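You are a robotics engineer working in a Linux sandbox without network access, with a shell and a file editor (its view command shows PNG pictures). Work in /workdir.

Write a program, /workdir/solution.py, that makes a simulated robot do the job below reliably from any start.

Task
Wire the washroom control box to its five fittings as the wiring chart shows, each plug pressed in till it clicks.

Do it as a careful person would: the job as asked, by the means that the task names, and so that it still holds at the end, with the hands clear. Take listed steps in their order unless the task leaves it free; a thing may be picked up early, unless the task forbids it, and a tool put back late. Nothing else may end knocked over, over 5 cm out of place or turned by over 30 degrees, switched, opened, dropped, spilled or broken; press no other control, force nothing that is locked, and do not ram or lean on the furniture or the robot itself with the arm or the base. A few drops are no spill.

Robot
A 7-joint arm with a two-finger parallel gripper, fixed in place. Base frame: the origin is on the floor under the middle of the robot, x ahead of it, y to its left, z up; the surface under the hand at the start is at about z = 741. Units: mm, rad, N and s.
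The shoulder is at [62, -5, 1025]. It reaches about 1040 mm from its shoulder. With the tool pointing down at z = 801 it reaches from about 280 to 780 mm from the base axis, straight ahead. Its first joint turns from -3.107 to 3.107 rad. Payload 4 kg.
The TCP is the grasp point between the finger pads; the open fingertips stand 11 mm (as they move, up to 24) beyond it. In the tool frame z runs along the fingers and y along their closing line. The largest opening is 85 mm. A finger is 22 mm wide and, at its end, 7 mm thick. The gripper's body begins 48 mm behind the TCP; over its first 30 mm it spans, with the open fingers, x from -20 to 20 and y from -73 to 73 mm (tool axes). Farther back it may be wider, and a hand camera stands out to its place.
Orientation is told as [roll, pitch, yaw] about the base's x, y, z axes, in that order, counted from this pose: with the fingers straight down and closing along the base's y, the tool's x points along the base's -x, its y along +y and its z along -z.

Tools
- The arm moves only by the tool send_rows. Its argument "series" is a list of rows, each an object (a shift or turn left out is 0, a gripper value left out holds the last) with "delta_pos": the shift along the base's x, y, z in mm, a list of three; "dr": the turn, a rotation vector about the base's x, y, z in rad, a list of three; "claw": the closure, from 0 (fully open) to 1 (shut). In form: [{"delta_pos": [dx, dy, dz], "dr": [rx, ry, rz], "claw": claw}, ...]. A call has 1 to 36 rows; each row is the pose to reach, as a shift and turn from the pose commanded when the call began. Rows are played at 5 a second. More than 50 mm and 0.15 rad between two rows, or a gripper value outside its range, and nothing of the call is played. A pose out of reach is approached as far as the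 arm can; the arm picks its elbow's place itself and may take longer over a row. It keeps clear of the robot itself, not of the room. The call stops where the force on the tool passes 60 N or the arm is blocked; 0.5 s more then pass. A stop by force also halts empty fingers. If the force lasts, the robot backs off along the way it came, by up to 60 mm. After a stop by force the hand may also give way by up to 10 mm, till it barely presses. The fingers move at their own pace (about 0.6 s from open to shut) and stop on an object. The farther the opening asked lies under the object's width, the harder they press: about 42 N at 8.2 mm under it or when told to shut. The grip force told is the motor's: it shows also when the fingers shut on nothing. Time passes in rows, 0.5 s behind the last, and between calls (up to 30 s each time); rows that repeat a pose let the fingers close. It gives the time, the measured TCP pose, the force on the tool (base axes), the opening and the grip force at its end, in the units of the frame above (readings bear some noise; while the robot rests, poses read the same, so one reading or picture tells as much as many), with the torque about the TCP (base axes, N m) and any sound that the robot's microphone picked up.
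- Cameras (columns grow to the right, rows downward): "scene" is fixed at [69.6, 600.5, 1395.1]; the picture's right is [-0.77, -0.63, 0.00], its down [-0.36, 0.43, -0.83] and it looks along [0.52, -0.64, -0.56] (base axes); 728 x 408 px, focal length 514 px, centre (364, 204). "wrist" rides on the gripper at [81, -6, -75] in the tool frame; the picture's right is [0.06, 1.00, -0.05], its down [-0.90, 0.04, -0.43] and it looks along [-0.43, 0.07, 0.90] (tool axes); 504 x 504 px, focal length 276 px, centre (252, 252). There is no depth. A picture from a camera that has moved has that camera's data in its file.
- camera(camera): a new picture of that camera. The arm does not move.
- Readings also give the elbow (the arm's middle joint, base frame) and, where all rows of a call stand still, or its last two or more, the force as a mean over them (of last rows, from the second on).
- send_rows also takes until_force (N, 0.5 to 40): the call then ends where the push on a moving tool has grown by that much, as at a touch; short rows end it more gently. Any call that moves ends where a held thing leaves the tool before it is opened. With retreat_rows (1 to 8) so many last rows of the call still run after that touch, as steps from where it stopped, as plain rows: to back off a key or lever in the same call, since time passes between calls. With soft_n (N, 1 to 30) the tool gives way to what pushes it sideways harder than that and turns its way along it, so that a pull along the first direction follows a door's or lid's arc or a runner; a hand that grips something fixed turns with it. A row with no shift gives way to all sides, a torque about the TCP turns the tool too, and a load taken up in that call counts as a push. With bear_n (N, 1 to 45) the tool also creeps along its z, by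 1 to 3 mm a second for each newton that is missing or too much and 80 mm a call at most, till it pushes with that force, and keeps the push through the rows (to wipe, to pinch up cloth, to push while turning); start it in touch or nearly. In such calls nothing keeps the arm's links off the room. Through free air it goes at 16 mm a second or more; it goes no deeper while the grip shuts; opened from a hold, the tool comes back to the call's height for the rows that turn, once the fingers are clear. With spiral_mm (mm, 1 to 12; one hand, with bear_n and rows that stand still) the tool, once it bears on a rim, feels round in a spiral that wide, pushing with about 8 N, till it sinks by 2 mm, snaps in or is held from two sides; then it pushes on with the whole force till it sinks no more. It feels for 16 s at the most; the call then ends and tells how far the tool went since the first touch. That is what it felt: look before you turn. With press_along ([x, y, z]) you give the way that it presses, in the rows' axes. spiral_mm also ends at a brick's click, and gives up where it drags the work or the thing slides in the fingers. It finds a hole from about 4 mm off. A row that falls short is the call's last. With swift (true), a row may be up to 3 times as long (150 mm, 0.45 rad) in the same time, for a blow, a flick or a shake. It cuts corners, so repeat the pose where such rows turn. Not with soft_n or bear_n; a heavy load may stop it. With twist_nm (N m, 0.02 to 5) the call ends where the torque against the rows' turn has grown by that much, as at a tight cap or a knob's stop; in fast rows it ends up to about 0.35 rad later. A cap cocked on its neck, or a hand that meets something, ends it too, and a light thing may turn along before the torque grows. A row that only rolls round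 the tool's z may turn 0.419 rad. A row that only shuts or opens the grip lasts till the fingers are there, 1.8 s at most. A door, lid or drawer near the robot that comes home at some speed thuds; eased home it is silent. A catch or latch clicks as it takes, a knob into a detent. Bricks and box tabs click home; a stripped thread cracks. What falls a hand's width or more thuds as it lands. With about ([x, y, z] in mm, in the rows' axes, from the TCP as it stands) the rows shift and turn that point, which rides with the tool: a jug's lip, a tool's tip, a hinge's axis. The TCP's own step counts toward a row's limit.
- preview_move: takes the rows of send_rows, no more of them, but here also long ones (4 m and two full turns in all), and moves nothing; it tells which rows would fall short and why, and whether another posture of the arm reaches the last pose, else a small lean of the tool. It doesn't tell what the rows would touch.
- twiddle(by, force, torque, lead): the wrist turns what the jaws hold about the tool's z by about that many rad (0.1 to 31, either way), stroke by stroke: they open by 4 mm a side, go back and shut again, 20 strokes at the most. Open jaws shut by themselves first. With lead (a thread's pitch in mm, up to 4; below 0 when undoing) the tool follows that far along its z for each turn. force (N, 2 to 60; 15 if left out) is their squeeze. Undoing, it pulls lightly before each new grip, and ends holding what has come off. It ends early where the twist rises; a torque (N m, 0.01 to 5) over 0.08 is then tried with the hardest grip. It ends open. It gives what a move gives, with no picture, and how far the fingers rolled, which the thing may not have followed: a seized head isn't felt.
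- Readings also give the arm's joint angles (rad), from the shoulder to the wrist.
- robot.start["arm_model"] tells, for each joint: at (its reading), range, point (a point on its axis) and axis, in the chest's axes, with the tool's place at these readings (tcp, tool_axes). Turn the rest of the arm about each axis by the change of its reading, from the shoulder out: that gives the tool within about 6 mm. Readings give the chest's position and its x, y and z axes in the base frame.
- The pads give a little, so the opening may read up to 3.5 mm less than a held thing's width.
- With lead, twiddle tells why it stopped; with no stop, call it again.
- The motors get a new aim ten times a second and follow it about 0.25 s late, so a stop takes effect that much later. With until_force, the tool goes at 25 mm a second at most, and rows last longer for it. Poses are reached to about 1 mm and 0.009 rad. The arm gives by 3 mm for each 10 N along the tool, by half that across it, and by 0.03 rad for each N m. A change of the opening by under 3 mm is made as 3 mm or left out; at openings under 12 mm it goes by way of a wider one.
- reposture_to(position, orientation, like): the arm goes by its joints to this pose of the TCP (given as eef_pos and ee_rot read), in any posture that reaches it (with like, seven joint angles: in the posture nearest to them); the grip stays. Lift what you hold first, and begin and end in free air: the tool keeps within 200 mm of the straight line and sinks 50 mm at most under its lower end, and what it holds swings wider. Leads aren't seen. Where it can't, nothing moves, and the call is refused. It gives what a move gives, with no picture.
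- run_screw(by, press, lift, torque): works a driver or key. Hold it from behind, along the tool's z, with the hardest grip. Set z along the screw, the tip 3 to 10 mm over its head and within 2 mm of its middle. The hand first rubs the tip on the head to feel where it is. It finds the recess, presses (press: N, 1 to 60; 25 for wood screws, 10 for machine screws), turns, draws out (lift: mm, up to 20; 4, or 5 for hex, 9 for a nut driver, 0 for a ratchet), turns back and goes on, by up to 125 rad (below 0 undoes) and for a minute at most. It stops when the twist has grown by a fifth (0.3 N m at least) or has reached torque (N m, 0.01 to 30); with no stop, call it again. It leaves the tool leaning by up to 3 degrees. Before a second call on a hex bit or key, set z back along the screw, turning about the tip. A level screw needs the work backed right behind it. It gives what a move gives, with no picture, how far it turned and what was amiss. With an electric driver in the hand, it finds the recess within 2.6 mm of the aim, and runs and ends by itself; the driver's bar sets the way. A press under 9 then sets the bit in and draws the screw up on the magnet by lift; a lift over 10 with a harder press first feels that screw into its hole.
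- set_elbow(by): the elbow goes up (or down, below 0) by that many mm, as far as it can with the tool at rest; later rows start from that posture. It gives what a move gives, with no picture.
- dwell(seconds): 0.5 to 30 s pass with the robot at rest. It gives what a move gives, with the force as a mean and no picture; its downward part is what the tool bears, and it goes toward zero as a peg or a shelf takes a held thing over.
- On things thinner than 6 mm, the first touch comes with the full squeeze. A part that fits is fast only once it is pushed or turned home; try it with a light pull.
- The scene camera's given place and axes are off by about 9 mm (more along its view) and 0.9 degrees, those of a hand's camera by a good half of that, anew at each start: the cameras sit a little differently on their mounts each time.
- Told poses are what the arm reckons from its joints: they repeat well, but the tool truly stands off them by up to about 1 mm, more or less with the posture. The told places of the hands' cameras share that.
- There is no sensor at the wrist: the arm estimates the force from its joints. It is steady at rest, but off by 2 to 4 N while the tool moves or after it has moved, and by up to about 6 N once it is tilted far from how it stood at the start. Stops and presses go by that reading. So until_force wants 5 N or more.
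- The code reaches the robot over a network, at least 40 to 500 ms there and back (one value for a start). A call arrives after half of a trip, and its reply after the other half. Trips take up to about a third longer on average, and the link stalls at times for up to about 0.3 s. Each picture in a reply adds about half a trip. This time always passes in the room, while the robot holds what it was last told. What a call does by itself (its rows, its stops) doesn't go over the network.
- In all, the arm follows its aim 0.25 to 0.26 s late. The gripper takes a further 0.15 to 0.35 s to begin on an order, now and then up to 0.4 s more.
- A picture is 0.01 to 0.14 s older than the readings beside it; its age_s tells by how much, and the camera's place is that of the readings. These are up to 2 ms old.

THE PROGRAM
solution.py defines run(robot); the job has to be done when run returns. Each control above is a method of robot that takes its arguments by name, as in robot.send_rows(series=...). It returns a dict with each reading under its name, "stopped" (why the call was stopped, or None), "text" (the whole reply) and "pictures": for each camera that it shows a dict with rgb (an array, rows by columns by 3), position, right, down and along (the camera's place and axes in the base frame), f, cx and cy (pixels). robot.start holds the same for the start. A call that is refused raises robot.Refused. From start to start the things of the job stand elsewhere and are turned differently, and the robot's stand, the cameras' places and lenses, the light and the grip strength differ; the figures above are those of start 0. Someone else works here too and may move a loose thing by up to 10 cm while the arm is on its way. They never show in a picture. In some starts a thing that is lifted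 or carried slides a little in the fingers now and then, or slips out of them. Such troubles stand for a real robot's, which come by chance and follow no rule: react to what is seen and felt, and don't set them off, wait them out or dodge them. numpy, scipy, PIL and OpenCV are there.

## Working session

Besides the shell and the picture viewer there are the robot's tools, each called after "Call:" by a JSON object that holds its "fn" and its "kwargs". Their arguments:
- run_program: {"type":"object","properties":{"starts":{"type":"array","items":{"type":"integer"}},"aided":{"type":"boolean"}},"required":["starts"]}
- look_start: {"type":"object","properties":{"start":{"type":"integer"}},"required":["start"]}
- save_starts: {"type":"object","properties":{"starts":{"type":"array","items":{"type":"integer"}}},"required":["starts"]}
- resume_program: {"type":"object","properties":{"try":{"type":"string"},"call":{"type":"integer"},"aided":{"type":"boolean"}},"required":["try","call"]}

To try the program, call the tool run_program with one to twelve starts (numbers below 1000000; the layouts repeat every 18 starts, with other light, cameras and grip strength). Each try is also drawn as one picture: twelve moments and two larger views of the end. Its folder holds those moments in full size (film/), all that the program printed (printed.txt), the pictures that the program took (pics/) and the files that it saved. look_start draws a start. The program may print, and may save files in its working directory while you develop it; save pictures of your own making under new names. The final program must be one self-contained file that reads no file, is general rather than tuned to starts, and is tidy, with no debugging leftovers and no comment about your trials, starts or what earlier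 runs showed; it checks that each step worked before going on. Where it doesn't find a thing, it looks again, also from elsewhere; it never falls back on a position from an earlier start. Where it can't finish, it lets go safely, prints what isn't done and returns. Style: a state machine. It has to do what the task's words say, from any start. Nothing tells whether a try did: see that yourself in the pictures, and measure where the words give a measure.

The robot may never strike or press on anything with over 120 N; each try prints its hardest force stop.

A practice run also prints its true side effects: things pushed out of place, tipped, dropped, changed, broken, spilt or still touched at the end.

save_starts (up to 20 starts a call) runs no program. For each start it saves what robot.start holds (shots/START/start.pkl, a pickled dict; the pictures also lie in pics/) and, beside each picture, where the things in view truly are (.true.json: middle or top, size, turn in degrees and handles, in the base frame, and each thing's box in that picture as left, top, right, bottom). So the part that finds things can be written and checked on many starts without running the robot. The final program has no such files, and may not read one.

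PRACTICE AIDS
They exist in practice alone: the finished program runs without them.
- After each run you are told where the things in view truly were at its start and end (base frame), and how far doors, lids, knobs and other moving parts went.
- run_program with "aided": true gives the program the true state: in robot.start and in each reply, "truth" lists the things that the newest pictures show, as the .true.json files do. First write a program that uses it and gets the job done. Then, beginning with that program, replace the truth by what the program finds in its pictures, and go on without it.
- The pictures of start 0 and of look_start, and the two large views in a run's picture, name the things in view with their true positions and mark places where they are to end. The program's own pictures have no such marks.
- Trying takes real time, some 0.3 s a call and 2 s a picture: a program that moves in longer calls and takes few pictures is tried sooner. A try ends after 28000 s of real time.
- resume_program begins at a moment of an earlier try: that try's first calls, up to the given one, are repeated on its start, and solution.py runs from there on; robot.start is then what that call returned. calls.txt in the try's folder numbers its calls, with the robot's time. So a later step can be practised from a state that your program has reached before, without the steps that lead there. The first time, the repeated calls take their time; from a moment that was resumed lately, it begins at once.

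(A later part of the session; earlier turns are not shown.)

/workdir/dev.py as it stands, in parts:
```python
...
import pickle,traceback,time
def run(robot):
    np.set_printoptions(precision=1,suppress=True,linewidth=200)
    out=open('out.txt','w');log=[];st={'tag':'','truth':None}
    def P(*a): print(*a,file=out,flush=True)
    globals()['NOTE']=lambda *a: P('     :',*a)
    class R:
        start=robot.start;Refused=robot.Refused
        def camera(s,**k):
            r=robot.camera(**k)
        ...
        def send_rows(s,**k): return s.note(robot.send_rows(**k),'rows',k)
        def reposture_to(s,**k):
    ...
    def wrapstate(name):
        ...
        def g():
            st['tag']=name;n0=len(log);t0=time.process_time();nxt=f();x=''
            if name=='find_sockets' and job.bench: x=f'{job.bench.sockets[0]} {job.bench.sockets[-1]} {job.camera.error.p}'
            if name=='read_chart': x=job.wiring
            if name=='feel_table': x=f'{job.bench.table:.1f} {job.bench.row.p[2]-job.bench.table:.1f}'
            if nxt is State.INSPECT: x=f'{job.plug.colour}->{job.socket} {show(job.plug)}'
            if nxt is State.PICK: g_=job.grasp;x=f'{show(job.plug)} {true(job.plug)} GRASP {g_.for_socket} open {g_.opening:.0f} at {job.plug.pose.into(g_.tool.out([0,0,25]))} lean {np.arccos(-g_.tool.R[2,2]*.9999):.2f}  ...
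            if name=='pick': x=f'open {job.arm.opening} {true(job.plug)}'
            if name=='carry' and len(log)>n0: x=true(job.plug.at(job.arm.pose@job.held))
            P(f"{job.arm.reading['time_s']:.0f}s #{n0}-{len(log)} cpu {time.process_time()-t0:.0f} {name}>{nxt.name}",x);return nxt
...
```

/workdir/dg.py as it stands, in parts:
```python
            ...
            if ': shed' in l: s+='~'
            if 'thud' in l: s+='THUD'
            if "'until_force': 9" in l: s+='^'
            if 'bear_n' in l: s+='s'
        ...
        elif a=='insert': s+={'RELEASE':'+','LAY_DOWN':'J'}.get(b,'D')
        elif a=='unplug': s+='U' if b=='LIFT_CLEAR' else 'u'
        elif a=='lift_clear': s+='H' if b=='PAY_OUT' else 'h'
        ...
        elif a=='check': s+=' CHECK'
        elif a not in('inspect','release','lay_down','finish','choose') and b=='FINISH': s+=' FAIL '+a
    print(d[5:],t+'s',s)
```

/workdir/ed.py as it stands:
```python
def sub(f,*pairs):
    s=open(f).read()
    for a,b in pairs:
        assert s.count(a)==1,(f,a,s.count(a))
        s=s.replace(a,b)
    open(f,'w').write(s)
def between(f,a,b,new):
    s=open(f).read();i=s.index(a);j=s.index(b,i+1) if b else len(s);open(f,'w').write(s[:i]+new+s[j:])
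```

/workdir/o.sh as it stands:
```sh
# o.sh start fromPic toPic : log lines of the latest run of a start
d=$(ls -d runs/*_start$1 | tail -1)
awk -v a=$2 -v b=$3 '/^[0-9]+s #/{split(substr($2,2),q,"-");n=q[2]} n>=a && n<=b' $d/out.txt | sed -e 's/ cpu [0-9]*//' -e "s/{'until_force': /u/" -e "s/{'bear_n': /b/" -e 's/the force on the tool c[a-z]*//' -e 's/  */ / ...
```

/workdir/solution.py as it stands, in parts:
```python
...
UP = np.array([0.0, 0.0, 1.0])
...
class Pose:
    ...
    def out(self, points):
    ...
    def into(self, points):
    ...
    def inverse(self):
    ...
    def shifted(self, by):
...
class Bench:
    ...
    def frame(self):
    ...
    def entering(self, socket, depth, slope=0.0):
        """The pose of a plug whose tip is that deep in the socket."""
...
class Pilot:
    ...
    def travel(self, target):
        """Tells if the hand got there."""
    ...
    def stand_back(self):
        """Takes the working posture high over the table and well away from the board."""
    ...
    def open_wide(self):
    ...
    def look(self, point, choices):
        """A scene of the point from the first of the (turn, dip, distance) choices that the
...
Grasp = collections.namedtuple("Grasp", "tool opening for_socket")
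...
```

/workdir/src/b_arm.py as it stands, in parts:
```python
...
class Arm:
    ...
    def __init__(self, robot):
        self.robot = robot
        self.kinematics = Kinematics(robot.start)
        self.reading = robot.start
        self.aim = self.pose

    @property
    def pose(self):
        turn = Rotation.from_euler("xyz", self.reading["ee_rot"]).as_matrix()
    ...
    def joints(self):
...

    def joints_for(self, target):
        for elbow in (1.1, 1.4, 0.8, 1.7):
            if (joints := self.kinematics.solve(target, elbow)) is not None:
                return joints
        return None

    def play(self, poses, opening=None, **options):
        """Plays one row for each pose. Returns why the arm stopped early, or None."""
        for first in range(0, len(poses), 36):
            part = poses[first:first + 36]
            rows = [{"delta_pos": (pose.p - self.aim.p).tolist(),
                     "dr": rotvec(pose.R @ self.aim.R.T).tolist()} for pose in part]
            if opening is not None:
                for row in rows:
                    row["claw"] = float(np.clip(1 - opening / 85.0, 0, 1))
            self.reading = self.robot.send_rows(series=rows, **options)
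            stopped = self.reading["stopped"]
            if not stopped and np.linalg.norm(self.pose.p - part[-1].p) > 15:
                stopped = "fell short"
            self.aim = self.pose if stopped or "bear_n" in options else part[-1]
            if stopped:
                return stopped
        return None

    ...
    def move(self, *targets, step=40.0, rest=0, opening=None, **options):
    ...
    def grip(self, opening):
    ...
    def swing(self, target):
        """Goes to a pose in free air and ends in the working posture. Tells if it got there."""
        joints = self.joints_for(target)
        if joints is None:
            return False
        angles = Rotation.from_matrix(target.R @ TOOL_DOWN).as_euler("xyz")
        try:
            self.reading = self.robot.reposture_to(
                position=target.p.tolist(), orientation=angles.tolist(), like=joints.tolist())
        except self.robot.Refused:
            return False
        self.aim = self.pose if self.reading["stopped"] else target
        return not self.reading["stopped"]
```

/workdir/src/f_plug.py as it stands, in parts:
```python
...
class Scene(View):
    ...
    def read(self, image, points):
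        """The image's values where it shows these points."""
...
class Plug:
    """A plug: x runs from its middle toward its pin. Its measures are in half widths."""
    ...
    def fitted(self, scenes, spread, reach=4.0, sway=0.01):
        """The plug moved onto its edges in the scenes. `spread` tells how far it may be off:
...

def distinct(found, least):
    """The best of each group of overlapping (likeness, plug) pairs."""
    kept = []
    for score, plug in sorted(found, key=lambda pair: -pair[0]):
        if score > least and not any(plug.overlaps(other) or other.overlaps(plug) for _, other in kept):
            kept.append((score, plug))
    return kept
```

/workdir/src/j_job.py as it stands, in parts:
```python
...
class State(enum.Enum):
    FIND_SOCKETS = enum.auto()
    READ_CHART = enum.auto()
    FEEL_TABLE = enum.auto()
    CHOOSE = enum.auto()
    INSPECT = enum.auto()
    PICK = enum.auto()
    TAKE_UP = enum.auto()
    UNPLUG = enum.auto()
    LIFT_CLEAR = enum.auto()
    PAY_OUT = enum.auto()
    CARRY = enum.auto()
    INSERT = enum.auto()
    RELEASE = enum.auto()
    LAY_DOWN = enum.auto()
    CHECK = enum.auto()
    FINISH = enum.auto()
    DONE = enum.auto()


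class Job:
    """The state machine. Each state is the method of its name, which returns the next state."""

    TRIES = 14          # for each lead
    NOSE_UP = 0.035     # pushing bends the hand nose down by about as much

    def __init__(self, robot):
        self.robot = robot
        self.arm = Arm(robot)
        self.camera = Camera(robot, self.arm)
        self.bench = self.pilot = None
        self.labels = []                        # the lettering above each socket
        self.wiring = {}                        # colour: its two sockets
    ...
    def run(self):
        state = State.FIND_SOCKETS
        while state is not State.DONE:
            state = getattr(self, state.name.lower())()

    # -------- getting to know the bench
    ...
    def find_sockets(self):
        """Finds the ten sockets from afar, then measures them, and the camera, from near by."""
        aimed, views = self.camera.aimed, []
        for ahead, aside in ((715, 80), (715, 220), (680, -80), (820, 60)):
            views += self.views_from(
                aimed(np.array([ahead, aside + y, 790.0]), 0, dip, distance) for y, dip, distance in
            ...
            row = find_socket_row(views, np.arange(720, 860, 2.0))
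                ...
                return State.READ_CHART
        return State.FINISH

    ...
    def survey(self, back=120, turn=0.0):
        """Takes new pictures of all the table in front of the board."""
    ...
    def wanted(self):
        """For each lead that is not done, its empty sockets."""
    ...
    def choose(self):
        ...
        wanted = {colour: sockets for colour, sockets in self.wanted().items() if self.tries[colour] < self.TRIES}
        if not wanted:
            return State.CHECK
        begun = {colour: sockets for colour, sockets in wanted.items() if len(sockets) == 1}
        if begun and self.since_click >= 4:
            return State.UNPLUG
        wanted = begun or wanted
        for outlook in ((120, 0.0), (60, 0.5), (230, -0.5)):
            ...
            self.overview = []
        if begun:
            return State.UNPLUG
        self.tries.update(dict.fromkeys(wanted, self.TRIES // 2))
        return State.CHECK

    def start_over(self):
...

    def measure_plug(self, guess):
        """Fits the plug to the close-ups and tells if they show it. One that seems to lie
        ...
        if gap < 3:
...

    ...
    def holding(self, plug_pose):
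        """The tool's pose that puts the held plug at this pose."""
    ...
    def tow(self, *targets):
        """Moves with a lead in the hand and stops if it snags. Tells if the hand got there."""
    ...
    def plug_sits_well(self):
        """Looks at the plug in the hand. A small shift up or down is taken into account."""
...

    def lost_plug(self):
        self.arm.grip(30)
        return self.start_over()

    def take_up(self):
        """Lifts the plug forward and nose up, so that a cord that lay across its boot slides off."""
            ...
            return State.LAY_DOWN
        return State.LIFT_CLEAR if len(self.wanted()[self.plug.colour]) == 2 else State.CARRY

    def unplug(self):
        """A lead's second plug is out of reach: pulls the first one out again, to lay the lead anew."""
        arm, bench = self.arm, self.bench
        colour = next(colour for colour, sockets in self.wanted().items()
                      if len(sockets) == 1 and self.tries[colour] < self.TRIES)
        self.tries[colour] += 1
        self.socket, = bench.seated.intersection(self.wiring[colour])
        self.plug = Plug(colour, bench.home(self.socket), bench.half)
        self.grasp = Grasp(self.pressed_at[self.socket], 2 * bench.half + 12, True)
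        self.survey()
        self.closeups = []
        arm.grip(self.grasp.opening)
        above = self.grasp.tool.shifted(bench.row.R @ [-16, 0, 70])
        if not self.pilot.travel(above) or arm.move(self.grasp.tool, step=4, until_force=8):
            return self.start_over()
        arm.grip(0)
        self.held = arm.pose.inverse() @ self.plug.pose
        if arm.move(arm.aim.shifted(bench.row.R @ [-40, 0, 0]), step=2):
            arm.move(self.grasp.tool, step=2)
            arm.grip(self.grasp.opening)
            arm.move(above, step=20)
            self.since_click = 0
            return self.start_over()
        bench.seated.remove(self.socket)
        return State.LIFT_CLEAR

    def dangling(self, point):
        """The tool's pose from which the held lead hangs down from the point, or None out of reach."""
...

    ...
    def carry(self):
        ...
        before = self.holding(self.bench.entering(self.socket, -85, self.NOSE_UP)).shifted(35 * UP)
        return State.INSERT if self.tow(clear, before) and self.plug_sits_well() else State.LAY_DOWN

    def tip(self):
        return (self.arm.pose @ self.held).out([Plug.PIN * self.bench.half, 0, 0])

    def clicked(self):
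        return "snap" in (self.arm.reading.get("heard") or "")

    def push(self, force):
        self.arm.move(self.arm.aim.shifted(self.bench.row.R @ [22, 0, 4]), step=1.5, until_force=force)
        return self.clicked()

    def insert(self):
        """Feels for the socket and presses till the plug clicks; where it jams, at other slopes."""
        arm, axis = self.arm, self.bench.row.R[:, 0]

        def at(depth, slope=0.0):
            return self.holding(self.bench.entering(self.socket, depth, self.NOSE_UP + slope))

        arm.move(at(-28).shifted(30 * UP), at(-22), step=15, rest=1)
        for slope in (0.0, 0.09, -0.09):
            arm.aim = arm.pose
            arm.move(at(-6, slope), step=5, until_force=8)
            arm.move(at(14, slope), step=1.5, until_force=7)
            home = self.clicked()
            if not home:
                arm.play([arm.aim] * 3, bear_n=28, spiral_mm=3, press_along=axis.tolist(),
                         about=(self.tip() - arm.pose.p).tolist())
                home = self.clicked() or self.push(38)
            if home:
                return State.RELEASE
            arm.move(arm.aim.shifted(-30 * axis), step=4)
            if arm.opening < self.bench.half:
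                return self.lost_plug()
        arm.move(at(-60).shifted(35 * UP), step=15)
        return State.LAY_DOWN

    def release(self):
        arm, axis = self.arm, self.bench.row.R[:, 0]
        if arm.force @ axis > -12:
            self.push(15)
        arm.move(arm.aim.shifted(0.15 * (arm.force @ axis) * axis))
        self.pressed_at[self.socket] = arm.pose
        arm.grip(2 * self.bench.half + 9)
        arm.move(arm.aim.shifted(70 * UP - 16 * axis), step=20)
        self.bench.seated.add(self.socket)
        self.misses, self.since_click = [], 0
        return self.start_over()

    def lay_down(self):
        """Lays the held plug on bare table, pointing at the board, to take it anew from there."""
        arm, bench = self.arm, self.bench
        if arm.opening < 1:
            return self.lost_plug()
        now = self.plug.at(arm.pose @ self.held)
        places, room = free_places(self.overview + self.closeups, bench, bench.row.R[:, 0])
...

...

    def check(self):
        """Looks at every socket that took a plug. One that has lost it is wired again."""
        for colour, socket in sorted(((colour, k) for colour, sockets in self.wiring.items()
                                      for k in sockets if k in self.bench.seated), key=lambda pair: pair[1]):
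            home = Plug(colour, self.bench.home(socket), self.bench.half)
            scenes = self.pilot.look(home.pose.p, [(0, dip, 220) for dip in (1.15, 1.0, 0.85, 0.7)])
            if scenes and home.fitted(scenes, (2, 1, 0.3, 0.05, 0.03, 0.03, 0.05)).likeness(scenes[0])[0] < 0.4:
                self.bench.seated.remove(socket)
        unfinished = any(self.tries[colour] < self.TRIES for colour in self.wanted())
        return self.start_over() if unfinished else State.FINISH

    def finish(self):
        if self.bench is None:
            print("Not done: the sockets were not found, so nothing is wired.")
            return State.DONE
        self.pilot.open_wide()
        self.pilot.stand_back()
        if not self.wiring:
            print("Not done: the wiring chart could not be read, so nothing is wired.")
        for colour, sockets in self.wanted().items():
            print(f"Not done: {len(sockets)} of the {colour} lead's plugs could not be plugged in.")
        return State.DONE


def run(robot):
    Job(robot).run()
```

```bash
cd /workdir && cp -r src src_v2 && cat > e1.py <<'E'
from ed import *
f='src/b_arm.py'
sub(f,('''        self.aim = self.pose

    @property
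    def pose''','''        self.aim = self.pose    # the pose last commanded
        self.sounds = ""

    @property
    def pose'''),
('''    def joints_for(self, target):''','''    def take(self, reading):
        self.reading = reading
        self.sounds += reading.get("heard") or ""

    def heard(self, sound):
        """Tells if there was such a sound since it was last asked for."""
        found, self.sounds = sound in self.sounds, self.sounds.replace(sound, "")
        return found

    def joints_for(self, target):'''),
('self.reading = self.robot.send_rows(series=rows, **options)','self.take(self.robot.send_rows(series=rows, **options))'),
('''            self.reading = self.robot.reposture_to(
                position=target.p.tolist(), orientation=angles.tolist(), like=joints.tolist())''','''            self.take(self.robot.reposture_to(
                position=target.p.tolist(), orientation=angles.tolist(), like=joints.tolist()))'''))
f='src/j_job.py'
sub(f,('''    FINISH = enum.auto()
''','''    LET_GO = enum.auto()
    WITHDRAW = enum.auto()
    REPORT = enum.auto()
'''),
('NOSE_UP = 0.035 ','NOSE_UP = 0.02  '),
('''        state = State.FIND_SOCKETS
        while state is not State.DONE:
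            state = getattr(self, state.name.lower())()
''','''        state, faults = State.FIND_SOCKETS, 0
        while state is not State.DONE:
            try:
                state = getattr(self, state.name.lower())()
            except Exception as fault:
                print(f"{state.name} broke off: {fault!r}")
                faults += 1
                state = State.LET_GO if faults < 6 else State.WITHDRAW if faults == 6 else State.REPORT
'''),
('''        if not wanted:
            return State.CHECK
''','''        if self.arm.heard("pop") or not wanted:
            return State.CHECK
'''),
('''        if begun and self.since_click >= 4:
            return State.UNPLUG
''','''        if begun and self.since_click >= 4:
            return self.lay_anew(next(iter(begun)))
'''),
('''        if begun:
            return State.UNPLUG
''','''        if begun:
            return self.lay_anew(next(iter(begun)))
'''),
('''    def measure_plug(self''','''    def lay_anew(self, colour):
        """A lead's second plug cannot be taken where it lies, so its first one has to come out."""
        self.socket, = self.bench.seated.intersection(self.wiring[colour])
        self.plug = Plug(colour, self.bench.home(self.socket), self.bench.half)
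        return State.UNPLUG

    def measure_plug(self'''))
s=open(f).read().replace('State.FINISH','State.WITHDRAW');open(f,'w').write(s)
between(f,'    def unplug(self):','    def dangling(','''    def unplug(self):
        """Takes the plug as it was held when it went into its socket, and pulls it out."""
        arm, bench = self.arm, self.bench
        self.tries[self.plug.colour] += 1
        self.since_click = 0
        tool = self.pressed_at[self.socket].shifted(self.plug.pose.p - bench.home(self.socket).p)
        above = tool.shifted(bench.row.R @ [-16, 0, 70])
        self.grasp = Grasp(tool, 2 * bench.half + 12, True)
        self.survey()
        self.closeups = []
        arm.grip(self.grasp.opening)
        if not self.pilot.travel(above):
            return self.start_over()
        if not arm.move(tool, step=4, until_force=8):
            arm.grip(0)
            self.held = arm.pose.inverse() @ self.plug.pose
            if not arm.move(tool.shifted(-40 * bench.row.R[:, 0]), step=2) and self.holds_plug():
                arm.heard("pop")
                bench.seated.remove(self.socket)
                return self.way_on()
            arm.move(tool, step=2)
            arm.grip(self.grasp.opening)
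        arm.move(above, step=20)
        return State.CHECK

''')
sub(f,('''        return State.LIFT_CLEAR if len(self.wanted()[self.plug.colour]) == 2 else State.CARRY

    def unplug''','''        return self.way_on()

    def way_on(self):
        return State.LIFT_CLEAR if len(self.wanted()[self.plug.colour]) == 2 else State.CARRY

    def unplug'''),
('''    def lost_plug(self):
        self.arm.grip(30)
        return self.start_over()

''','''    def holds_plug(self):
        return self.arm.opening > 1.5 * self.bench.half

'''),
('''        return State.INSERT if self.tow(clear, before) and self.plug_sits_well() else State.LAY_DOWN
''','''        ready = self.tow(clear, before) and self.holds_plug() and self.plug_sits_well()
        return State.INSERT if ready else State.LAY_DOWN
'''),
('''        if arm.opening < 1:
            return self.lost_plug()
''','''        if arm.opening < 1:
            return State.LET_GO
'''))
between(f,'    def clicked(self):','    def lay_down(','''    def push(self, force):
        self.arm.move(self.arm.aim.shifted(self.bench.row.R @ [22, 0, 4]), step=1.5, until_force=force)

    def ease_off(self):
        """Draws the aim back by as much as the arm has given way under its push."""
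        axis = self.bench.row.R[:, 0]
        self.arm.move(self.arm.aim.shifted(0.15 * (self.arm.force @ axis) * axis), rest=1)

    def insert(self):
        """Feels for the socket and presses till the plug clicks; where it jams, at other slopes."""
        arm, axis = self.arm, self.bench.row.R[:, 0]

        def at(depth, slope=0.0):
            return self.holding(self.bench.entering(self.socket, depth, self.NOSE_UP + slope))

        arm.move(at(-28).shifted(30 * UP), at(-22), step=15, rest=1)
        for slope in (0.0, -0.09, 0.09):
            arm.aim = arm.pose
            arm.move(at(-6, slope), step=5, until_force=8)
            arm.heard("snap")
            for effort in (lambda: arm.move(at(14, slope), step=1.5, until_force=7),
                           self.feel_for_socket, lambda: self.push(38), self.ease_off):
                effort()
                if arm.heard("snap"):
                    return State.RELEASE
            arm.move(arm.aim.shifted(-26 * axis), step=4)
            if not self.holds_plug():
                break
        arm.move(at(-60).shifted(35 * UP), step=15)
        return State.LAY_DOWN

    def release(self):
        arm, axis = self.arm, self.bench.row.R[:, 0]
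        if arm.force @ axis > -12:
            self.push(15)
        self.ease_off()
        self.pressed_at[self.socket] = arm.pose
        arm.grip(2 * self.bench.half + 9)
        arm.move(arm.aim.shifted(70 * UP - 16 * axis), step=20)
        self.bench.seated.add(self.socket)
        self.misses, self.since_click = [], 0
        return self.start_over()

''')
between(f,'    def tip(self):','    def push(','''    def feel_for_socket(self):
        arm = self.arm
        tip = (arm.pose @ self.held).out([Plug.PIN * self.bench.half, 0, 0])
        arm.play([arm.aim] * 3, bear_n=28, spiral_mm=3, press_along=self.bench.row.R[:, 0].tolist(),
                 about=(tip - arm.pose.p).tolist())

''')
between(f,'    def check(self):','def run(robot)','''    def check(self):
        """Looks at every socket that took a plug. One that has lost it is wired again, and a plug
        that stands out is pressed in anew."""
        bench = self.bench
        colours = {socket: colour for colour, sockets in self.wiring.items() for socket in sockets}
        for socket in sorted(bench.seated):
            home = Plug(colours[socket], bench.home(socket), bench.half)
            for scene in self.pilot.look(home.pose.p, [(0, dip, 220) for dip in (1.15, 1.0, 0.85, 0.7)]):
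                likeness, gap = seated_gap(home, scene)
                if likeness > 0.4 and gap > 3 and self.tries[home.colour] < self.TRIES:
                    self.socket, self.plug = socket, home.at(home.pose.shifted(-gap * bench.row.R[:, 0]))
                    return State.UNPLUG
                if likeness <= 0.4 or gap > 3:
                    bench.seated.remove(socket)
        unfinished = any(self.tries[colour] < self.TRIES for colour in self.wanted())
        return self.start_over() if unfinished else State.WITHDRAW

    def let_go(self):
        """After a mishap: puts down what may still be in the hand, then takes stock."""
        arm, bench = self.arm, self.bench
        if not self.wiring:
            return State.FIND_SOCKETS
        if arm.opening > 1 and arm.reading["grasp_force"] > 5:
            x, _, z = bench.frame.into(arm.pose.p)
            back = arm.aim.shifted(bench.row.R @ [min(-80 - x, 0), 0, 0])
            arm.move(back, back.shifted(min(32 - z, 0) * UP), step=5, until_force=10)
        arm.grip(max(arm.opening, 28))
        return self.start_over()

    def withdraw(self):
        if self.pilot:
            self.pilot.open_wide()
            self.pilot.stand_back()
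        return State.REPORT

    def report(self):
        if not self.wiring:
            print(f"Not done: the {'chart' if self.bench else 'sockets'} could not be made out, so nothing is wired.")
        for colour, sockets in self.wanted().items():
            print(f"Not done: {len(sockets)} of the {colour} lead's plugs could not be plugged in.")
        return State.DONE


''')
sub('src/f_plug.py',('''def distinct(found''','''def seated_gap(home, scene):
    """How well the scene shows a plug at or behind its seated pose, and how far it stands out."""
    shifts = np.outer(np.arange(2.0, -13, -1), home.pose.R[:, 0])
    guess = home.at(home.pose.shifted(shifts[home.likeness(scene, shifts).argmax()]))
    found = guess.fitted([scene], (2, 1, 0.3, 0.05, 0.03, 0.03, 0.05))
    return found.likeness(scene)[0], -home.pose.into(found.pose.p)[0]


def distinct(found'''))
sub('dev.py',("st['tag']=name;n0=len(log);t0=time.process_time();nxt=f();x=''","""st['tag']=name;n0=len(log);t0=time.process_time();x=''
            try: nxt=f()
            except Exception: P(traceback.format_exc());raise"""))
sub('dg.py',("b=='FINISH'","b=='WITHDRAW'"),("s+='U' if b=='LIFT_CLEAR' else 'u'","s+='U' if b in('LIFT_CLEAR','CARRY') else 'u'\n        elif a=='let_go': s+='G'"),("if 'thud' in l: s+='THUD'","if 'thud' in l: s+='THUD'\n            if ' pop' in l: s+='POP'"))
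E
python3 e1.py && cat src/*.py dev.py > solution.py && python3 -c "import solution" && sed -n '/def insert/,/def release/p' src/j_job.py | head -5
```

```text
    def insert(self):
        """Feels for the socket and presses till the plug clicks; where it jams, at other slopes."""
        arm, axis = self.arm, self.bench.row.R[:, 0]

        def at(depth, slope=0.0):
```

```bash
cd /workdir && python3 - <<'E'
from ed import *
sub('src/j_job.py',('''        if not self.wiring:
            return State.FIND_SOCKETS
''','''        if not self.tries:
            return State.FIND_SOCKETS
'''))
E
cat src/*.py dev.py > solution.py && python3 -c "import solution"
```

```text
(no output)
```

Call:
{"fn": "run_program", "kwargs": {"starts": [54,56,22,24,83,30,33,34,27,28], "aided": true}}

```text
start 54: the program ran to its end; ended at 1080 s after 415 calls; force stops 0; side effects: none; picture: runs/019_start54/film.png
truly, at the start (base frame, mm): red lead middle [435.0, 155.0, 744.0]; red plug middle [549.0, 147.0, 749.0], turned -114.0 degrees; red plug middle [542.0, 100.0, 749.0], turned -107.0 degrees; green lead middle [506.0, -312.0, 744.0]; green plug middle [588.0, -277.0, 749.0], turned -95.0 degrees; green plug middle [649.0, -317.0, 749.0], turned -65.0 degrees; black lead middle [481.0, -20.0, 744.0]; black plug middle [567.0, 42.0, 749.0], turned -77.0 degrees; black plug middle [594.0, 5.0, 749.0], turned -44.0 degrees; blue lead middle [497.0, 271.0, 744.0]; blue plug middle [589.0, 333.0, 749.0], turned -55.0 degrees; blue plug middle [609.0, 304.0, 749.0], turned -63.0 degrees; yellow lead middle [489.0, -45.0, 746.0]; yellow plug middle [624.0, -109.0, 749.0], turned -123.0 degrees; yellow plug middle [513.0, -145.0, 749.0], turned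 -153.0 degrees
truly, at the end (base frame, mm): red lead middle [571.0, 238.0, 778.0]; red plug middle [669.0, 86.0, 790.0], turned -89.0 degrees; red plug middle [660.0, 364.0, 792.0], turned 92.0 degrees; green lead middle [555.0, 117.0, 762.0]; green plug middle [666.0, 165.0, 791.0], turned -88.0 degrees; green plug middle [670.0, 47.0, 791.0], turned -88.0 degrees; black lead middle [568.0, 136.0, 760.0]; black plug middle [663.0, 264.0, 791.0], turned -88.0 degrees; black plug middle [671.0, 9.0, 791.0], turned -88.0 degrees; blue lead middle [568.0, -134.0, 762.0]; blue plug middle [672.0, -29.0, 791.0], turned -88.0 degrees; blue plug middle [679.0, -249.0, 791.0], turned -88.0 degrees; yellow lead middle [583.0, -125.0, 767.0]; yellow plug middle [676.0, -146.0, 790.0], turned -88.0 degrees; yellow plug middle [673.0, -68.0, 791.0], turned -88.0 degrees

start 56: the program ran to its end; ended at 1577 s after 645 calls; force stops 0; side effects: none; picture: runs/019_start56/film.png
truly, at the start (base frame, mm): red lead middle [504.0, 288.0, 751.0]; red plug middle [599.0, 320.0, 756.0], turned -107.0 degrees; red plug middle [630.0, 197.0, 756.0], turned -117.0 degrees; green lead middle [410.0, -215.0, 751.0]; green plug middle [479.0, -100.0, 756.0], turned -30.0 degrees; green plug middle [476.0, -158.0, 756.0], turned -31.0 degrees; black lead middle [513.0, 56.0, 751.0]; black plug middle [627.0, 87.0, 756.0], turned -91.0 degrees; black plug middle [626.0, 23.0, 756.0], turned -90.0 degrees; blue lead middle [547.0, 457.0, 751.0]; blue plug middle [635.0, 455.0, 756.0], turned -123.0 degrees; blue plug middle [673.0, 405.0, 756.0], turned -99.0 degrees; yellow lead middle [542.0, -16.0, 752.0]; yellow plug middle [614.0, -40.0, 756.0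], turned -123.0 degrees; yellow plug middle [594.0, -156.0, 756.0], turned -123.0 degrees
truly, at the end (base frame, mm): red lead middle [600.0, 304.0, 780.0]; red plug middle [687.0, 146.0, 795.0], turned -93.0 degrees; red plug middle [700.0, 431.0, 795.0], turned 88.0 degrees; green lead middle [604.0, 190.0, 771.0]; green plug middle [686.0, 111.0, 795.0], turned -93.0 degrees; green plug middle [691.0, 232.0, 795.0], turned -92.0 degrees; black lead middle [613.0, -85.0, 770.0]; black plug middle [523.0, 2.0, 759.0], turned -173.0 degrees; black plug middle [661.0, -18.0, 762.0], turned 174.0 degrees; blue lead middle [573.0, -61.0, 767.0]; blue plug middle [683.0, 41.0, 794.0], turned -91.0 degrees; blue plug middle [673.0, -182.0, 795.0], turned -93.0 degrees; yellow lead middle [573.0, -52.0, 781.0]; yellow plug middle [678.0, -79.0, 795.0], turned 88.0 degrees; yellow plug middle [681.0, 6.0, 795.0], turned -92.0 degrees
Not done: 2 of the black lead's plugs could not be plugged in.

start 22: the program ran to its end; ended at 1245 s after 480 calls; force stops 0; side effects: none; picture: runs/019_start22/film.png
truly, at the start (base frame, mm): red lead middle [473.0, 191.0, 740.0]; red plug middle [610.0, 216.0, 743.0], turned -101.0 degrees; red plug middle [563.0, 119.0, 743.0], turned -122.0 degrees; green lead middle [477.0, -288.0, 738.0]; green plug middle [613.0, -288.0, 743.0], turned -100.0 degrees; green plug middle [557.0, -374.0, 743.0], turned -121.0 degrees; black lead middle [516.0, -9.0, 741.0]; black plug middle [658.0, 8.0, 743.0], turned -90.0 degrees; black plug middle [594.0, -65.0, 744.0], turned -107.0 degrees; blue lead middle [517.0, 279.0, 738.0]; blue plug middle [597.0, 367.0, 743.0], turned -88.0 degrees; blue plug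 middle [654.0, 264.0, 743.0], turned -83.0 degrees; yellow lead middle [447.0, -114.0, 739.0]; yellow plug middle [553.0, -119.0, 744.0], turned -128.0 degrees; yellow plug middle [539.0, -229.0, 743.0], turned -126.0 degrees
truly, at the end (base frame, mm): red lead middle [612.0, 147.0, 762.0]; red plug middle [698.0, 11.0, 783.0], turned 87.0 degrees; red plug middle [714.0, 293.0, 783.0], turned -93.0 degrees; green lead middle [588.0, 24.0, 773.0]; green plug middle [696.0, -25.0, 783.0], turned 87.0 degrees; green plug middle [703.0, 94.0, 783.0], turned -93.0 degrees; black lead middle [603.0, 66.0, 754.0]; black plug middle [708.0, 193.0, 783.0], turned -93.0 degrees; black plug middle [694.0, -62.0, 783.0], turned -93.0 degrees; blue lead middle [579.0, -206.0, 755.0]; blue plug middle [691.0, -98.0, 783.0], turned -93.0 degrees; blue plug middle [679.0, -319.0, 784.0], turned -93.0 degrees; yellow lead middle [574.0, -168.0, 757.0]; yellow plug middle [690.0, -135.0, 783.0], turned -93.0 degrees; yellow plug middle [684.0, -216.0, 783.0], turned -93.0 degrees

start 24: the program ran to its end; ended at 1063 s after 418 calls; force stops 0; side effects: none; picture: runs/019_start24/film.png
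truly, at the start (base frame, mm): red lead middle [508.0, 98.0, 738.0]; red plug middle [582.0, 191.0, 742.0], turned -54.0 degrees; red plug middle [619.0, 139.0, 742.0], turned -54.0 degrees; green lead middle [532.0, -337.0, 737.0]; green plug middle [603.0, -250.0, 742.0], turned -62.0 degrees; green plug middle [637.0, -288.0, 742.0], turned -44.0 degrees; black lead middle [470.0, 11.0, 738.0]; black plug middle [588.0, 28.0, 742.0], turned -100.0 degrees; black plug middle [577.0, -36.0, 742.0], turned -97.0 degrees; blue lead middle [381.0, 343.0, 737.0]; blue plug middle [484.0, 411.0, 742.0], turned -76.0 degrees; blue plug middle [499.0, 323.0, 742.0], turned -66.0 degrees; yellow lead middle [508.0, -127.0, 738.0]; yellow plug middle [623.0, -61.0, 742.0], turned -68.0 degrees; yellow plug middle [621.0, -181.0, 742.0], turned -78.0 degrees
truly, at the end (base frame, mm): red lead middle [567.0, 225.0, 752.0]; red plug middle [648.0, 378.0, 780.0], turned -84.0 degrees; red plug middle [671.0, 94.0, 781.0], turned -86.0 degrees; green lead middle [558.0, 116.0, 755.0]; green plug middle [664.0, 180.0, 781.0], turned -86.0 degrees; green plug middle [674.0, 59.0, 781.0], turned -86.0 degrees; black lead middle [573.0, 126.0, 756.0]; black plug middle [676.0, 24.0, 781.0], turned 94.0 degrees; black plug middle [656.0, 278.0, 780.0], turned -85.0 degrees; blue lead middle [583.0, -124.0, 756.0]; blue plug middle [679.0, -10.0, 781.0], turned -85.0 degrees; blue plug middle [696.0, -233.0, 781.0], turned -86.0 degrees; yellow lead middle [575.0, -85.0, 752.0]; yellow plug middle [682.0, -45.0, 781.0], turned -86.0 degrees; yellow plug middle [688.0, -130.0, 781.0], turned -86.0 degrees

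start 83: the program ran to its end; ended at 1190 s after 431 calls; force stops 0; side effects: none; picture: runs/019_start83/film.png
truly, at the start (base frame, mm): red lead middle [468.0, 229.0, 741.0]; red plug middle [576.0, 306.0, 745.0], turned -72.0 degrees; red plug middle [584.0, 205.0, 745.0], turned -81.0 degrees; green lead middle [437.0, -114.0, 742.0]; green plug middle [560.0, -82.0, 745.0], turned -94.0 degrees; green plug middle [540.0, -199.0, 745.0], turned -116.0 degrees; black lead middle [534.0, 160.0, 741.0]; black plug middle [639.0, 189.0, 745.0], turned -80.0 degrees; black plug middle [657.0, 126.0, 745.0], turned -96.0 degrees; blue lead middle [433.0, 533.0, 741.0]; blue plug middle [581.0, 513.0, 745.0], turned -117.0 degrees; blue plug middle [467.0, 418.0, 745.0], turned -132.0 degrees; yellow lead middle [423.0, -42.0, 744.0]; yellow plug middle [511.0, 13.0, 745.0], turned -60.0 degrees; yellow plug middle [543.0, -22.0, 745.0], turned -78.0 degrees
truly, at the end (base frame, mm): red lead middle [593.0, 316.0, 766.0]; red plug middle [678.0, 157.0, 784.0], turned -93.0 degrees; red plug middle [693.0, 440.0, 785.0], turned 87.0 degrees; green lead middle [567.0, 170.0, 772.0]; green plug middle [676.0, 121.0, 785.0], turned 87.0 degrees; green plug middle [682.0, 241.0, 785.0], turned -93.0 degrees; black lead middle [583.0, 202.0, 765.0]; black plug middle [674.0, 85.0, 785.0], turned 87.0 degrees; black plug middle [687.0, 340.0, 785.0], turned -93.0 degrees; blue lead middle [562.0, -48.0, 757.0]; blue plug middle [672.0, 49.0, 785.0], turned -92.0 degrees; blue plug middle [661.0, -172.0, 785.0], turned -93.0 degrees; yellow lead middle [578.0, -27.0, 762.0]; yellow plug middle [665.0, -70.0, 785.0], turned -93.0 degrees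; yellow plug middle [670.0, 14.0, 785.0], turned -93.0 degrees

start 30: the program ran to its end; ended at 1155 s after 419 calls; force stops 0; side effects: none; picture: runs/019_start30/film.png
truly, at the start (base frame, mm): red lead middle [538.0, 179.0, 750.0]; red plug middle [642.0, 145.0, 754.0], turned -140.0 degrees; red plug middle [628.0, 94.0, 754.0], turned -114.0 degrees; green lead middle [530.0, -235.0, 753.0]; green plug middle [616.0, -253.0, 754.0], turned -150.0 degrees; green plug middle [616.0, -357.0, 754.0], turned -135.0 degrees; black lead middle [523.0, 22.0, 750.0]; black plug middle [599.0, 74.0, 754.0], turned -84.0 degrees; black plug middle [666.0, 26.0, 754.0], turned -89.0 degrees; blue lead middle [455.0, 378.0, 750.0]; blue plug middle [557.0, 420.0, 754.0], turned -67.0 degrees; blue plug middle [573.0, 293.0, 754.0], turned -122.0 degrees; yellow lead middle [515.0, -124.0, 750.0]; yellow plug middle [622.0, -57.0, 754.0], turned -84.0 degrees; yellow plug middle [642.0, -186.0, 755.0], turned -86.0 degrees
truly, at the end (base frame, mm): red lead middle [626.0, 216.0, 768.0]; red plug middle [738.0, 346.0, 795.0], turned -96.0 degrees; red plug middle [705.0, 69.0, 795.0], turned -98.0 degrees; green lead middle [620.0, 116.0, 770.0]; green plug middle [701.0, 31.0, 796.0], turned -97.0 degrees; green plug middle [715.0, 149.0, 795.0], turned -96.0 degrees; black lead middle [613.0, 132.0, 765.0]; black plug middle [726.0, 247.0, 795.0], turned -96.0 degrees; black plug middle [697.0, -6.0, 795.0], turned -97.0 degrees; blue lead middle [577.0, -133.0, 766.0]; blue plug middle [692.0, -43.0, 795.0], turned -96.0 degrees; blue plug middle [667.0, -262.0, 795.0], turned -97.0 degrees; yellow lead middle [583.0, -115.0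, 774.0]; yellow plug middle [679.0, -160.0, 795.0], turned -97.0 degrees; yellow plug middle [687.0, -80.0, 794.0], turned 30.0 degrees

start 33: the program ran to its end; ended at 1211 s after 436 calls; force stops 0; side effects: none; picture: runs/019_start33/film.png
truly, at the start (base frame, mm): red lead middle [540.0, 208.0, 740.0]; red plug middle [641.0, 323.0, 744.0], turned -40.0 degrees; red plug middle [630.0, 213.0, 744.0], turned -59.0 degrees; green lead middle [544.0, -256.0, 739.0]; green plug middle [632.0, -187.0, 744.0], turned -81.0 degrees; green plug middle [685.0, -283.0, 744.0], turned -68.0 degrees; black lead middle [475.0, 78.0, 739.0]; black plug middle [567.0, 85.0, 744.0], turned -95.0 degrees; black plug middle [603.0, 34.0, 744.0], turned -103.0 degrees; blue lead middle [504.0, 330.0, 741.0]; blue plug middle [617.0, 423.0, 744.0], turned -58.0 degrees; blue plug middle [591.0, 304.0, 744.0], turned -103.0 degrees; yellow lead middle [528.0, -113.0, 739.0]; yellow plug middle [600.0, -90.0, 744.0], turned -76.0 degrees; yellow plug middle [671.0, -120.0, 744.0], turned -105.0 degrees
truly, at the end (base frame, mm): red lead middle [582.0, 221.0, 763.0]; red plug middle [684.0, 99.0, 783.0], turned 95.0 degrees; red plug middle [659.0, 383.0, 783.0], turned -85.0 degrees; green lead middle [569.0, 128.0, 756.0]; green plug middle [676.0, 184.0, 782.0], turned -85.0 degrees; green plug middle [687.0, 64.0, 783.0], turned -85.0 degrees; black lead middle [581.0, 149.0, 755.0]; black plug middle [668.0, 283.0, 783.0], turned -85.0 degrees; black plug middle [690.0, 29.0, 783.0], turned -86.0 degrees; blue lead middle [601.0, -130.0, 755.0]; blue plug middle [693.0, -7.0, 783.0], turned -84.0 degrees; blue plug middle [712.0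, -228.0, 783.0], turned -85.0 degrees; yellow lead middle [593.0, -93.0, 754.0]; yellow plug middle [696.0, -42.0, 783.0], turned -85.0 degrees; yellow plug middle [703.0, -125.0, 783.0], turned -85.0 degrees

start 34: the program ran to its end; ended at 1164 s after 430 calls; force stops 0; side effects: none; picture: runs/019_start34/film.png
truly, at the start (base frame, mm): red lead middle [455.0, 243.0, 736.0]; red plug middle [539.0, 303.0, 738.0], turned -89.0 degrees; red plug middle [593.0, 211.0, 739.0], turned -99.0 degrees; green lead middle [417.0, -200.0, 734.0]; green plug middle [457.0, -58.0, 738.0], turned -2.0 degrees; green plug middle [498.0, -162.0, 738.0], turned -11.0 degrees; black lead middle [494.0, 130.0, 737.0]; black plug middle [579.0, 158.0, 739.0], turned -95.0 degrees; black plug middle [627.0, 113.0, 738.0], turned -120.0 degrees; blue lead middle [533.0, 487.0, 733.0]; blue plug middle [661.0, 473.0, 738.0], turned -111.0 degrees; blue plug middle [603.0, 400.0, 738.0], turned -141.0 degrees; yellow lead middle [503.0, 85.0, 733.0]; yellow plug middle [626.0, 61.0, 738.0], turned -89.0 degrees; yellow plug middle [579.0, 3.0, 738.0], turned -143.0 degrees
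truly, at the end (base frame, mm): red lead middle [588.0, 314.0, 750.0]; red plug middle [689.0, 454.0, 778.0], turned -92.0 degrees; red plug middle [675.0, 173.0, 778.0], turned -95.0 degrees; green lead middle [568.0, 222.0, 751.0]; green plug middle [679.0, 256.0, 778.0], turned -93.0 degrees; green plug middle [673.0, 136.0, 778.0], turned -93.0 degrees; black lead middle [581.0, 227.0, 749.0]; black plug middle [684.0, 354.0, 778.0], turned -92.0 degrees; black plug middle [671.0, 100.0, 778.0], turned -94.0 degrees; blue lead middle [559.0, -40.0, 752.0]; blue plug middle [669.0, 63.0, 778.0], turned -92.0 degrees; blue plug middle [659.0, -158.0, 778.0], turned -93.0 degrees; yellow lead middle [557.0, -24.0, 749.0]; yellow plug middle [668.0, 27.0, 778.0], turned -92.0 degrees; yellow plug middle [664.0, -55.0, 778.0], turned -93.0 degrees

start 27: the program ran to its end; ended at 1268 s after 468 calls; force stops 0; side effects: none; picture: runs/019_start27/film.png
truly, at the start (base frame, mm): red lead middle [524.0, 366.0, 752.0]; red plug middle [652.0, 361.0, 755.0], turned -90.0 degrees; red plug middle [609.0, 291.0, 755.0], turned -114.0 degrees; green lead middle [411.0, -126.0, 751.0]; green plug middle [526.0, -119.0, 755.0], turned -101.0 degrees; green plug middle [519.0, -135.0, 755.0], turned -86.0 degrees; black lead middle [534.0, 155.0, 751.0]; black plug middle [629.0, 138.0, 755.0], turned -130.0 degrees; black plug middle [630.0, 51.0, 755.0], turned -126.0 degrees; blue lead middle [467.0, 458.0, 751.0]; blue plug middle [547.0, 460.0, 755.0], turned -101.0 degrees; blue plug middle [593.0, 417.0, 756.0], turned -128.0 degrees; yellow lead middle [511.0, -35.0, 751.0]; yellow plug middle [634.0, -43.0, 755.0], turned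 -97.0 degrees; yellow plug middle [607.0, -87.0, 755.0], turned -95.0 degrees
truly, at the end (base frame, mm): red lead middle [627.0, 289.0, 772.0]; red plug middle [714.0, 154.0, 794.0], turned 88.0 degrees; red plug middle [725.0, 438.0, 794.0], turned -91.0 degrees; green lead middle [604.0, 169.0, 784.0]; green plug middle [712.0, 119.0, 794.0], turned 88.0 degrees; green plug middle [717.0, 239.0, 794.0], turned -92.0 degrees; black lead middle [618.0, 199.0, 777.0]; black plug middle [711.0, 84.0, 794.0], turned 88.0 degrees; black plug middle [721.0, 339.0, 794.0], turned -92.0 degrees; blue lead middle [602.0, -54.0, 769.0]; blue plug middle [710.0, 48.0, 794.0], turned -92.0 degrees; blue plug middle [701.0, -174.0, 794.0], turned -92.0 degrees; yellow lead middle [595.0, -29.0, 766.0]; yellow plug middle [708.0, 13.0, 794.0], turned -92.0 degrees; yellow plug middle [705.0, -71.0, 794.0], turned -92.0 degrees

start 28: the program ran to its end; ended at 1292 s after 454 calls; force stops 0; side effects: none; picture: runs/019_start28/film.png
truly, at the start (base frame, mm): red lead middle [508.0, 174.0, 739.0]; red plug middle [647.0, 214.0, 743.0], turned -93.0 degrees; red plug middle [598.0, 137.0, 743.0], turned -80.0 degrees; green lead middle [506.0, -302.0, 739.0]; green plug middle [635.0, -257.0, 743.0], turned -78.0 degrees; green plug middle [604.0, -325.0, 743.0], turned -81.0 degrees; black lead middle [543.0, -20.0, 739.0]; black plug middle [619.0, -30.0, 748.0], turned -136.0 degrees; black plug middle [668.0, -39.0, 743.0], turned -85.0 degrees; blue lead middle [585.0, 400.0, 739.0]; blue plug middle [722.0, 476.0, 743.0], turned -75.0 degrees; blue plug middle [675.0, 318.0, 743.0], turned -94.0 degrees; yellow lead middle [445.0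, -42.0, 739.0]; yellow plug middle [548.0, -29.0, 744.0], turned -129.0 degrees; yellow plug middle [563.0, -113.0, 743.0], turned -117.0 degrees
truly, at the end (base frame, mm): red lead middle [625.0, 251.0, 760.0]; red plug middle [707.0, 91.0, 783.0], turned -95.0 degrees; red plug middle [728.0, 371.0, 783.0], turned 86.0 degrees; green lead middle [596.0, 121.0, 759.0]; green plug middle [713.0, 173.0, 784.0], turned -94.0 degrees; green plug middle [704.0, 54.0, 783.0], turned -94.0 degrees; black lead middle [613.0, 134.0, 761.0]; black plug middle [701.0, 17.0, 783.0], turned 85.0 degrees; black plug middle [720.0, 271.0, 783.0], turned -94.0 degrees; blue lead middle [584.0, -121.0, 756.0]; blue plug middle [698.0, -20.0, 784.0], turned -93.0 degrees; blue plug middle [682.0, -240.0, 784.0], turned -94.0 degrees; yellow lead middle [602.0, -120.0, 762.0]; yellow plug middle [690.0, -137.0, 784.0], turned -94.0 degrees; yellow plug middle [696.0, -56.0, 784.0], turned -94.0 degrees
```

```bash
cd /workdir && python3 dg.py 019; grep -E "find_sockets|read_chart|feel_table|black" runs/019_start56/out.txt | cut -c1-200 | head -12
```

```text
019_start22 1245s  yel7#17:Hsp+ yel8#22:x~sp+ red3#39:Hs+s+ bla5#57:~Hs+s+ gre4#75:Hs+xLsp+ blu6#105:Hsp+ blu9#114:s+ CHECK
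019_start24 1063s  red3#18:Hs+s+ bla5#32:Hs+sp+ gre4#50:Hs+s+ yel7#68:Hs+ yel8#77:s+ blu6#86:Hs+ blu9#95:s+ CHECK
019_start27 1268s  red3#17:THUD^Hs+sp+ bla5#31:Hsps+s+ gre4#49:LHs+s+ yel7#71:Hs+ yel8#80:s+ blu6#89:Hs+ blu9#98:s+ CHECKPOP?Usp+ CHECK
019_start28 1292s  red3#18:Hs+ red0#23:s+ bla5#32:Hsp+Ls+ yel7#54:Hsp+ yel8#63:sp+ gre4#72:Hs+ gre2#81:sp+ blu6#90:xHsp+ blu9#105:sp+ CHECK
019_start30 1155s  yel7#18:Hs+sp+ bla5#32:Hs+s+ red3#50:~Hsp+ red0#59:s+ gre4#68:Hsp+sp+ blu6#86:Hsp+ blu9#95:sp+ CHECK
019_start33 1211s  bla5#17:Hsp+sp+ red3#31:Hs+sp+ gre4#49:Hs+s+ yel7#67:Hs+ yel8#76:s+ blu6#85:LHsp+ blu9#98:s+ CHECK
019_start34 1164s  yel7#17:~Hsp+ yel8#22:s+ bla5#31:Hs+Ls+ blu6#53:Hsp+ blu9#61:~s+ red3#70:~Hs+ red0#79:s+ gre4#88:Hsp+sp+ CHECK
019_start54 1080s  yel7#17:Hs+ yel8#22:s+ bla5#31:Hsp+sp+ gre4#49:Hs+s+ blu6#67:Hsp+ blu9#76:s+ red3#85:~Hs+ red0#94:s+ CHECK
019_start56 1577s  yel7#17:Hs+ yel8#22:~sp+ bla5#31:Lxxx gre4#59:Hsp+s+ blu6#77:Hsp+ blu9#86:s+ red3#95:Hs+ red0#104:s+ bla5#113:xxxxxxxLLLx CHECK
019_start83 1189s  red3#17:Hs+ red0#22:s+ bla5#31:LHs+s+ gre4#53:Hs+s+ yel7#71:Hs+ yel8#80:s+ blu6#89:Hs+ blu9#98:sp+ CHECK
48s #0-12 cpu 3 find_sockets>READ_CHART [713.3 429.3 794.9] [ 685.6 -183.1  795.5] [ 4.3 -3.4 -0.2]
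56s #12-13 cpu 3 read_chart>FEEL_TABLE {'red': [3, 0], 'green': [4, 2], 'blue': [6, 9], 'yellow': [7, 8], 'black': [5, 1]}
82s #13-17 cpu 1 feel_table>CHOOSE 747.9 47.3
292s #31-35 cpu 2 choose>INSPECT black->5 [ -73.8 -102.5    7.4] yaw 103 slope 1.7 roll -10
337s #39-39 cpu 0 lay_down>INSPECT black->5 [-149.9  -60.1    8.3] yaw 38 slope 0.1 roll 0
378s #43-47 cpu 2 choose>INSPECT black->5 [-124.2 -107.     8.2] yaw 112 slope 0.8 roll -3
416s #51-55 cpu 2 choose>INSPECT black->5 [-124.3 -107.     8.3] yaw 112 slope -0.0 roll -3
1085s #113-117 cpu 1 choose>INSPECT black->5 [-124.3 -106.8    8.3] yaw 112 slope 0.5 roll -1
1127s #121-125 cpu 1 choose>INSPECT black->5 [-124.1 -107.     8.3] yaw 112 slope -0.5 roll 1
1166s #129-133 cpu 1 choose>INSPECT black->5 [-124.4 -106.8    8.8] yaw 112 slope 0.6 roll -2
1205s #137-141 cpu 1 choose>INSPECT black->5 [-124.3 -106.5    8.1] yaw 112 slope 0.9 roll -0
1244s #145-149 cpu 1 choose>INSPECT black->5 [-124.1 -106.9    8.3] yaw 112 slope 0.2 roll -2
```

```bash
cd /workdir && sh o.sh 56 35 59 200; echo ...; sh o.sh 56 160 200 200
```

```text
292s #31-35 choose>INSPECT black->5 [ -73.8 -102.5 7.4] yaw 103 slope 1.7 roll -10
307s #35-38 inspect>PICK [ -73.5 -101.9 7.2] yaw 101 slope 0.0 roll 0 | true-est [ 0.6 -0.3 0.8] yaw -79.0 slope 0 GRASP False open 22 at [14. 0. 1.] lean 0.25 turn -3.1
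325s #38-39 pick>LAY_DOWN open 14.5 | true-est [ 0.6 -0.3 0.8] yaw -79.0 slope 0
337s #39-39 lay_down>INSPECT black->5 [-149.9 -60.1 8.3] yaw 38 slope 0.1 roll 0
354s #39-42 inspect>PICK [-124.1 -106.7 7.8] yaw 112 slope -2.8 roll 0 | true-est [ 0.2 -0. 0.3] yaw -68.0 slope 0 GRASP True open 25 at [-6. -0. 0.1] lean 0.45 turn 0.0
360s #42-43 pick>CHOOSE open 24.8 | true-est [ 0.2 -0. 0.3] yaw -68.0 slope 0
378s #43-47 choose>INSPECT black->5 [-124.2 -107. 8.2] yaw 112 slope 0.8 roll -3
393s #47-50 inspect>PICK [-124.2 -106.8 7.7] yaw 112 slope -2.4 roll 0 | true-est [ 0.2 -0.2 0.4] yaw -68.0 slope 0 GRASP True open 20 at [-6. -0. 0.1] lean 0.46 turn 0.0
399s #50-51 pick>CHOOSE open 20.8 | true-est [ 0.2 -0.2 0.4] yaw -68.0 slope 0
416s #51-55 choose>INSPECT black->5 [-124.3 -107. 8.3] yaw 112 slope -0.0 roll -3
432s #55-58 inspect>PICK [-124.1 -106.7 7.2] yaw 112 slope 0.0 roll 0 | true-est [ 0.2 -0.1 0.8] yaw -68.0 slope 0 GRASP True open 20 at [-1. 0. 0.1] lean 0.50 turn 0.0
439s #58-59 pick>CHOOSE open 20.8 | true-est [ 0.2 -0.1 0.8] yaw -68.0 slope 0
...
1296s #157-160 inspect>PICK [-124.5 -107.1 7.4] yaw 113 slope 2.2 roll 0 | true-est [ 0.3 -0.6 0.6] yaw -68.0 slope 0 GRASP True open 20 at [-1. 0. 0.1] lean 0.54 turn 0.0
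1304s #160-161 pick>CHOOSE open 20.5 | true-est [ 0.3 -0.6 0.6] yaw -68.0 slope 0
1321s #161-165 choose>INSPECT black->5 [-123.9 -106.5 6.4] yaw 112 slope -0.2 roll -1
1335s #165-168 inspect>PICK [-124.6 -106.7 8.1] yaw 113 slope 1.8 roll 10 | true-est [-0.1 -0.5 0.1] yaw -68.0 slope 0 GRASP False open 22 at [0. 0. 0.2] lean 0.25 turn -3.1
1354s #168-169 pick>CHOOSE open 22.5 | true-est [-0.1 -0.5 0.1] yaw -68.0 slope 0
1370s #169-173 choose>INSPECT black->5 [-122.9 -106.7 8.4] yaw 113 slope 0.7 roll -1
1384s #173-176 inspect>PICK [-123.1 -106. 7.4] yaw 114 slope -1.9 roll 0 | true-est [-0.8 -0.7 0.7] yaw -67.0 slope 0 GRASP False open 15 at [-38. -0.6 -5.5] lean 0.01 turn 0.1
1396s #176-177 pick>LAY_DOWN open 2.8 | true-est [-0.8 -0.7 0.7] yaw -67.0 slope 0
1410s #177-177 lay_down>CHOOSE 
1424s #177-181 choose>INSPECT black->5 [ -21.5 -137.6 17.8] yaw 104 slope 0.5 roll -8
1437s #181-184 inspect>PICK [ -16.2 -139.9 14. ] yaw 62 slope -49.4 roll -13 | true-est [0.1 1.7 2.2] yaw 249.0 slope -34 GRASP False open 15 at [-90.9 50.7 -56.6] lean 0.50 turn -0.2
1448s #184-185 pick>LAY_DOWN open 2.8 | true-est [0.1 1.7 2.2] yaw 249.0 slope -34
1460s #185-185 lay_down>INSPECT black->5 [ -16.4 -140.1 14. ] yaw 63 slope -49.2 roll 0
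1485s #185-188 inspect>PICK [ -24.7 -133. 12.2] yaw 77 slope -34.8 roll 0 | true-est [-1.3 1.1 1.4] yaw 258.0 slope -33 GRASP False open 15 at [-103.6 49.9 -34.7] lean 0.50 turn -0.4
1496s #188-189 pick>LAY_DOWN open 2.5 | true-est [-1.3 1.1 1.4] yaw 258.0 slope -33
1509s #189-189 lay_down>INSPECT black->5 [ -24.6 -133.6 11.7] yaw 77 slope -34.9 roll 0
1532s #189-192 inspect>PICK [ -31.4 -129.9 11.5] yaw 87 slope -28.9 roll 0 | true-est [-0.8 0.6 2.5] yaw 264.0 slope -32 GRASP False open 15 at [-91. 24.6 13.5] lean 0.01 turn -0.5
1545s #192-193 pick>CHOOSE open 14.8 | true-est [-0.8 0.6 2.5] yaw 264.0 slope -32
1545s #193-193 choose>CHECK 
```

```bash
cd /workdir && cat p.py; python3 p.py 56 4 0.7 36,38,40,42,47-50
```

```text
import sys,glob,cv2,numpy as np
# p.py rundir cols scale idx,idx,a-b [y0,y1,x0,x1]
d,cols,sc=sys.argv[1],int(sys.argv[2]),float(sys.argv[3])
d=d if '/' in d else sorted(glob.glob(f'runs/*_start{d}'))[-1]
F=sorted(glob.glob(d+'/pics/*_wrist.png'),key=lambda f:int(f.split('/')[-1].split('_')[0]))[1:]
I=[i for t in sys.argv[4].split(',') for i in range(int(t.split('-')[0]),int(t.split('-')[-1])+1)]
ims=[]
for i in I:
    im=cv2.imread(F[i])[::-1,::-1]
    if len(sys.argv)>5:
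        a=list(map(int,sys.argv[5].split(',')));im=im[a[0]:a[1],a[2]:a[3]]
    im=cv2.resize(im,None,fx=sc,fy=sc,interpolation=cv2.INTER_CUBIC if sc>1 else cv2.INTER_AREA);cv2.putText(im,f'{i}',(3,14),0,.5,(255,0,255),1);ims.append(im)
while len(ims)%cols: ims.append(ims[0]*0)
cv2.imwrite('v/a.png',np.vstack([np.hstack(ims[j:j+cols]) for j in range(0,len(ims),cols)]))
```

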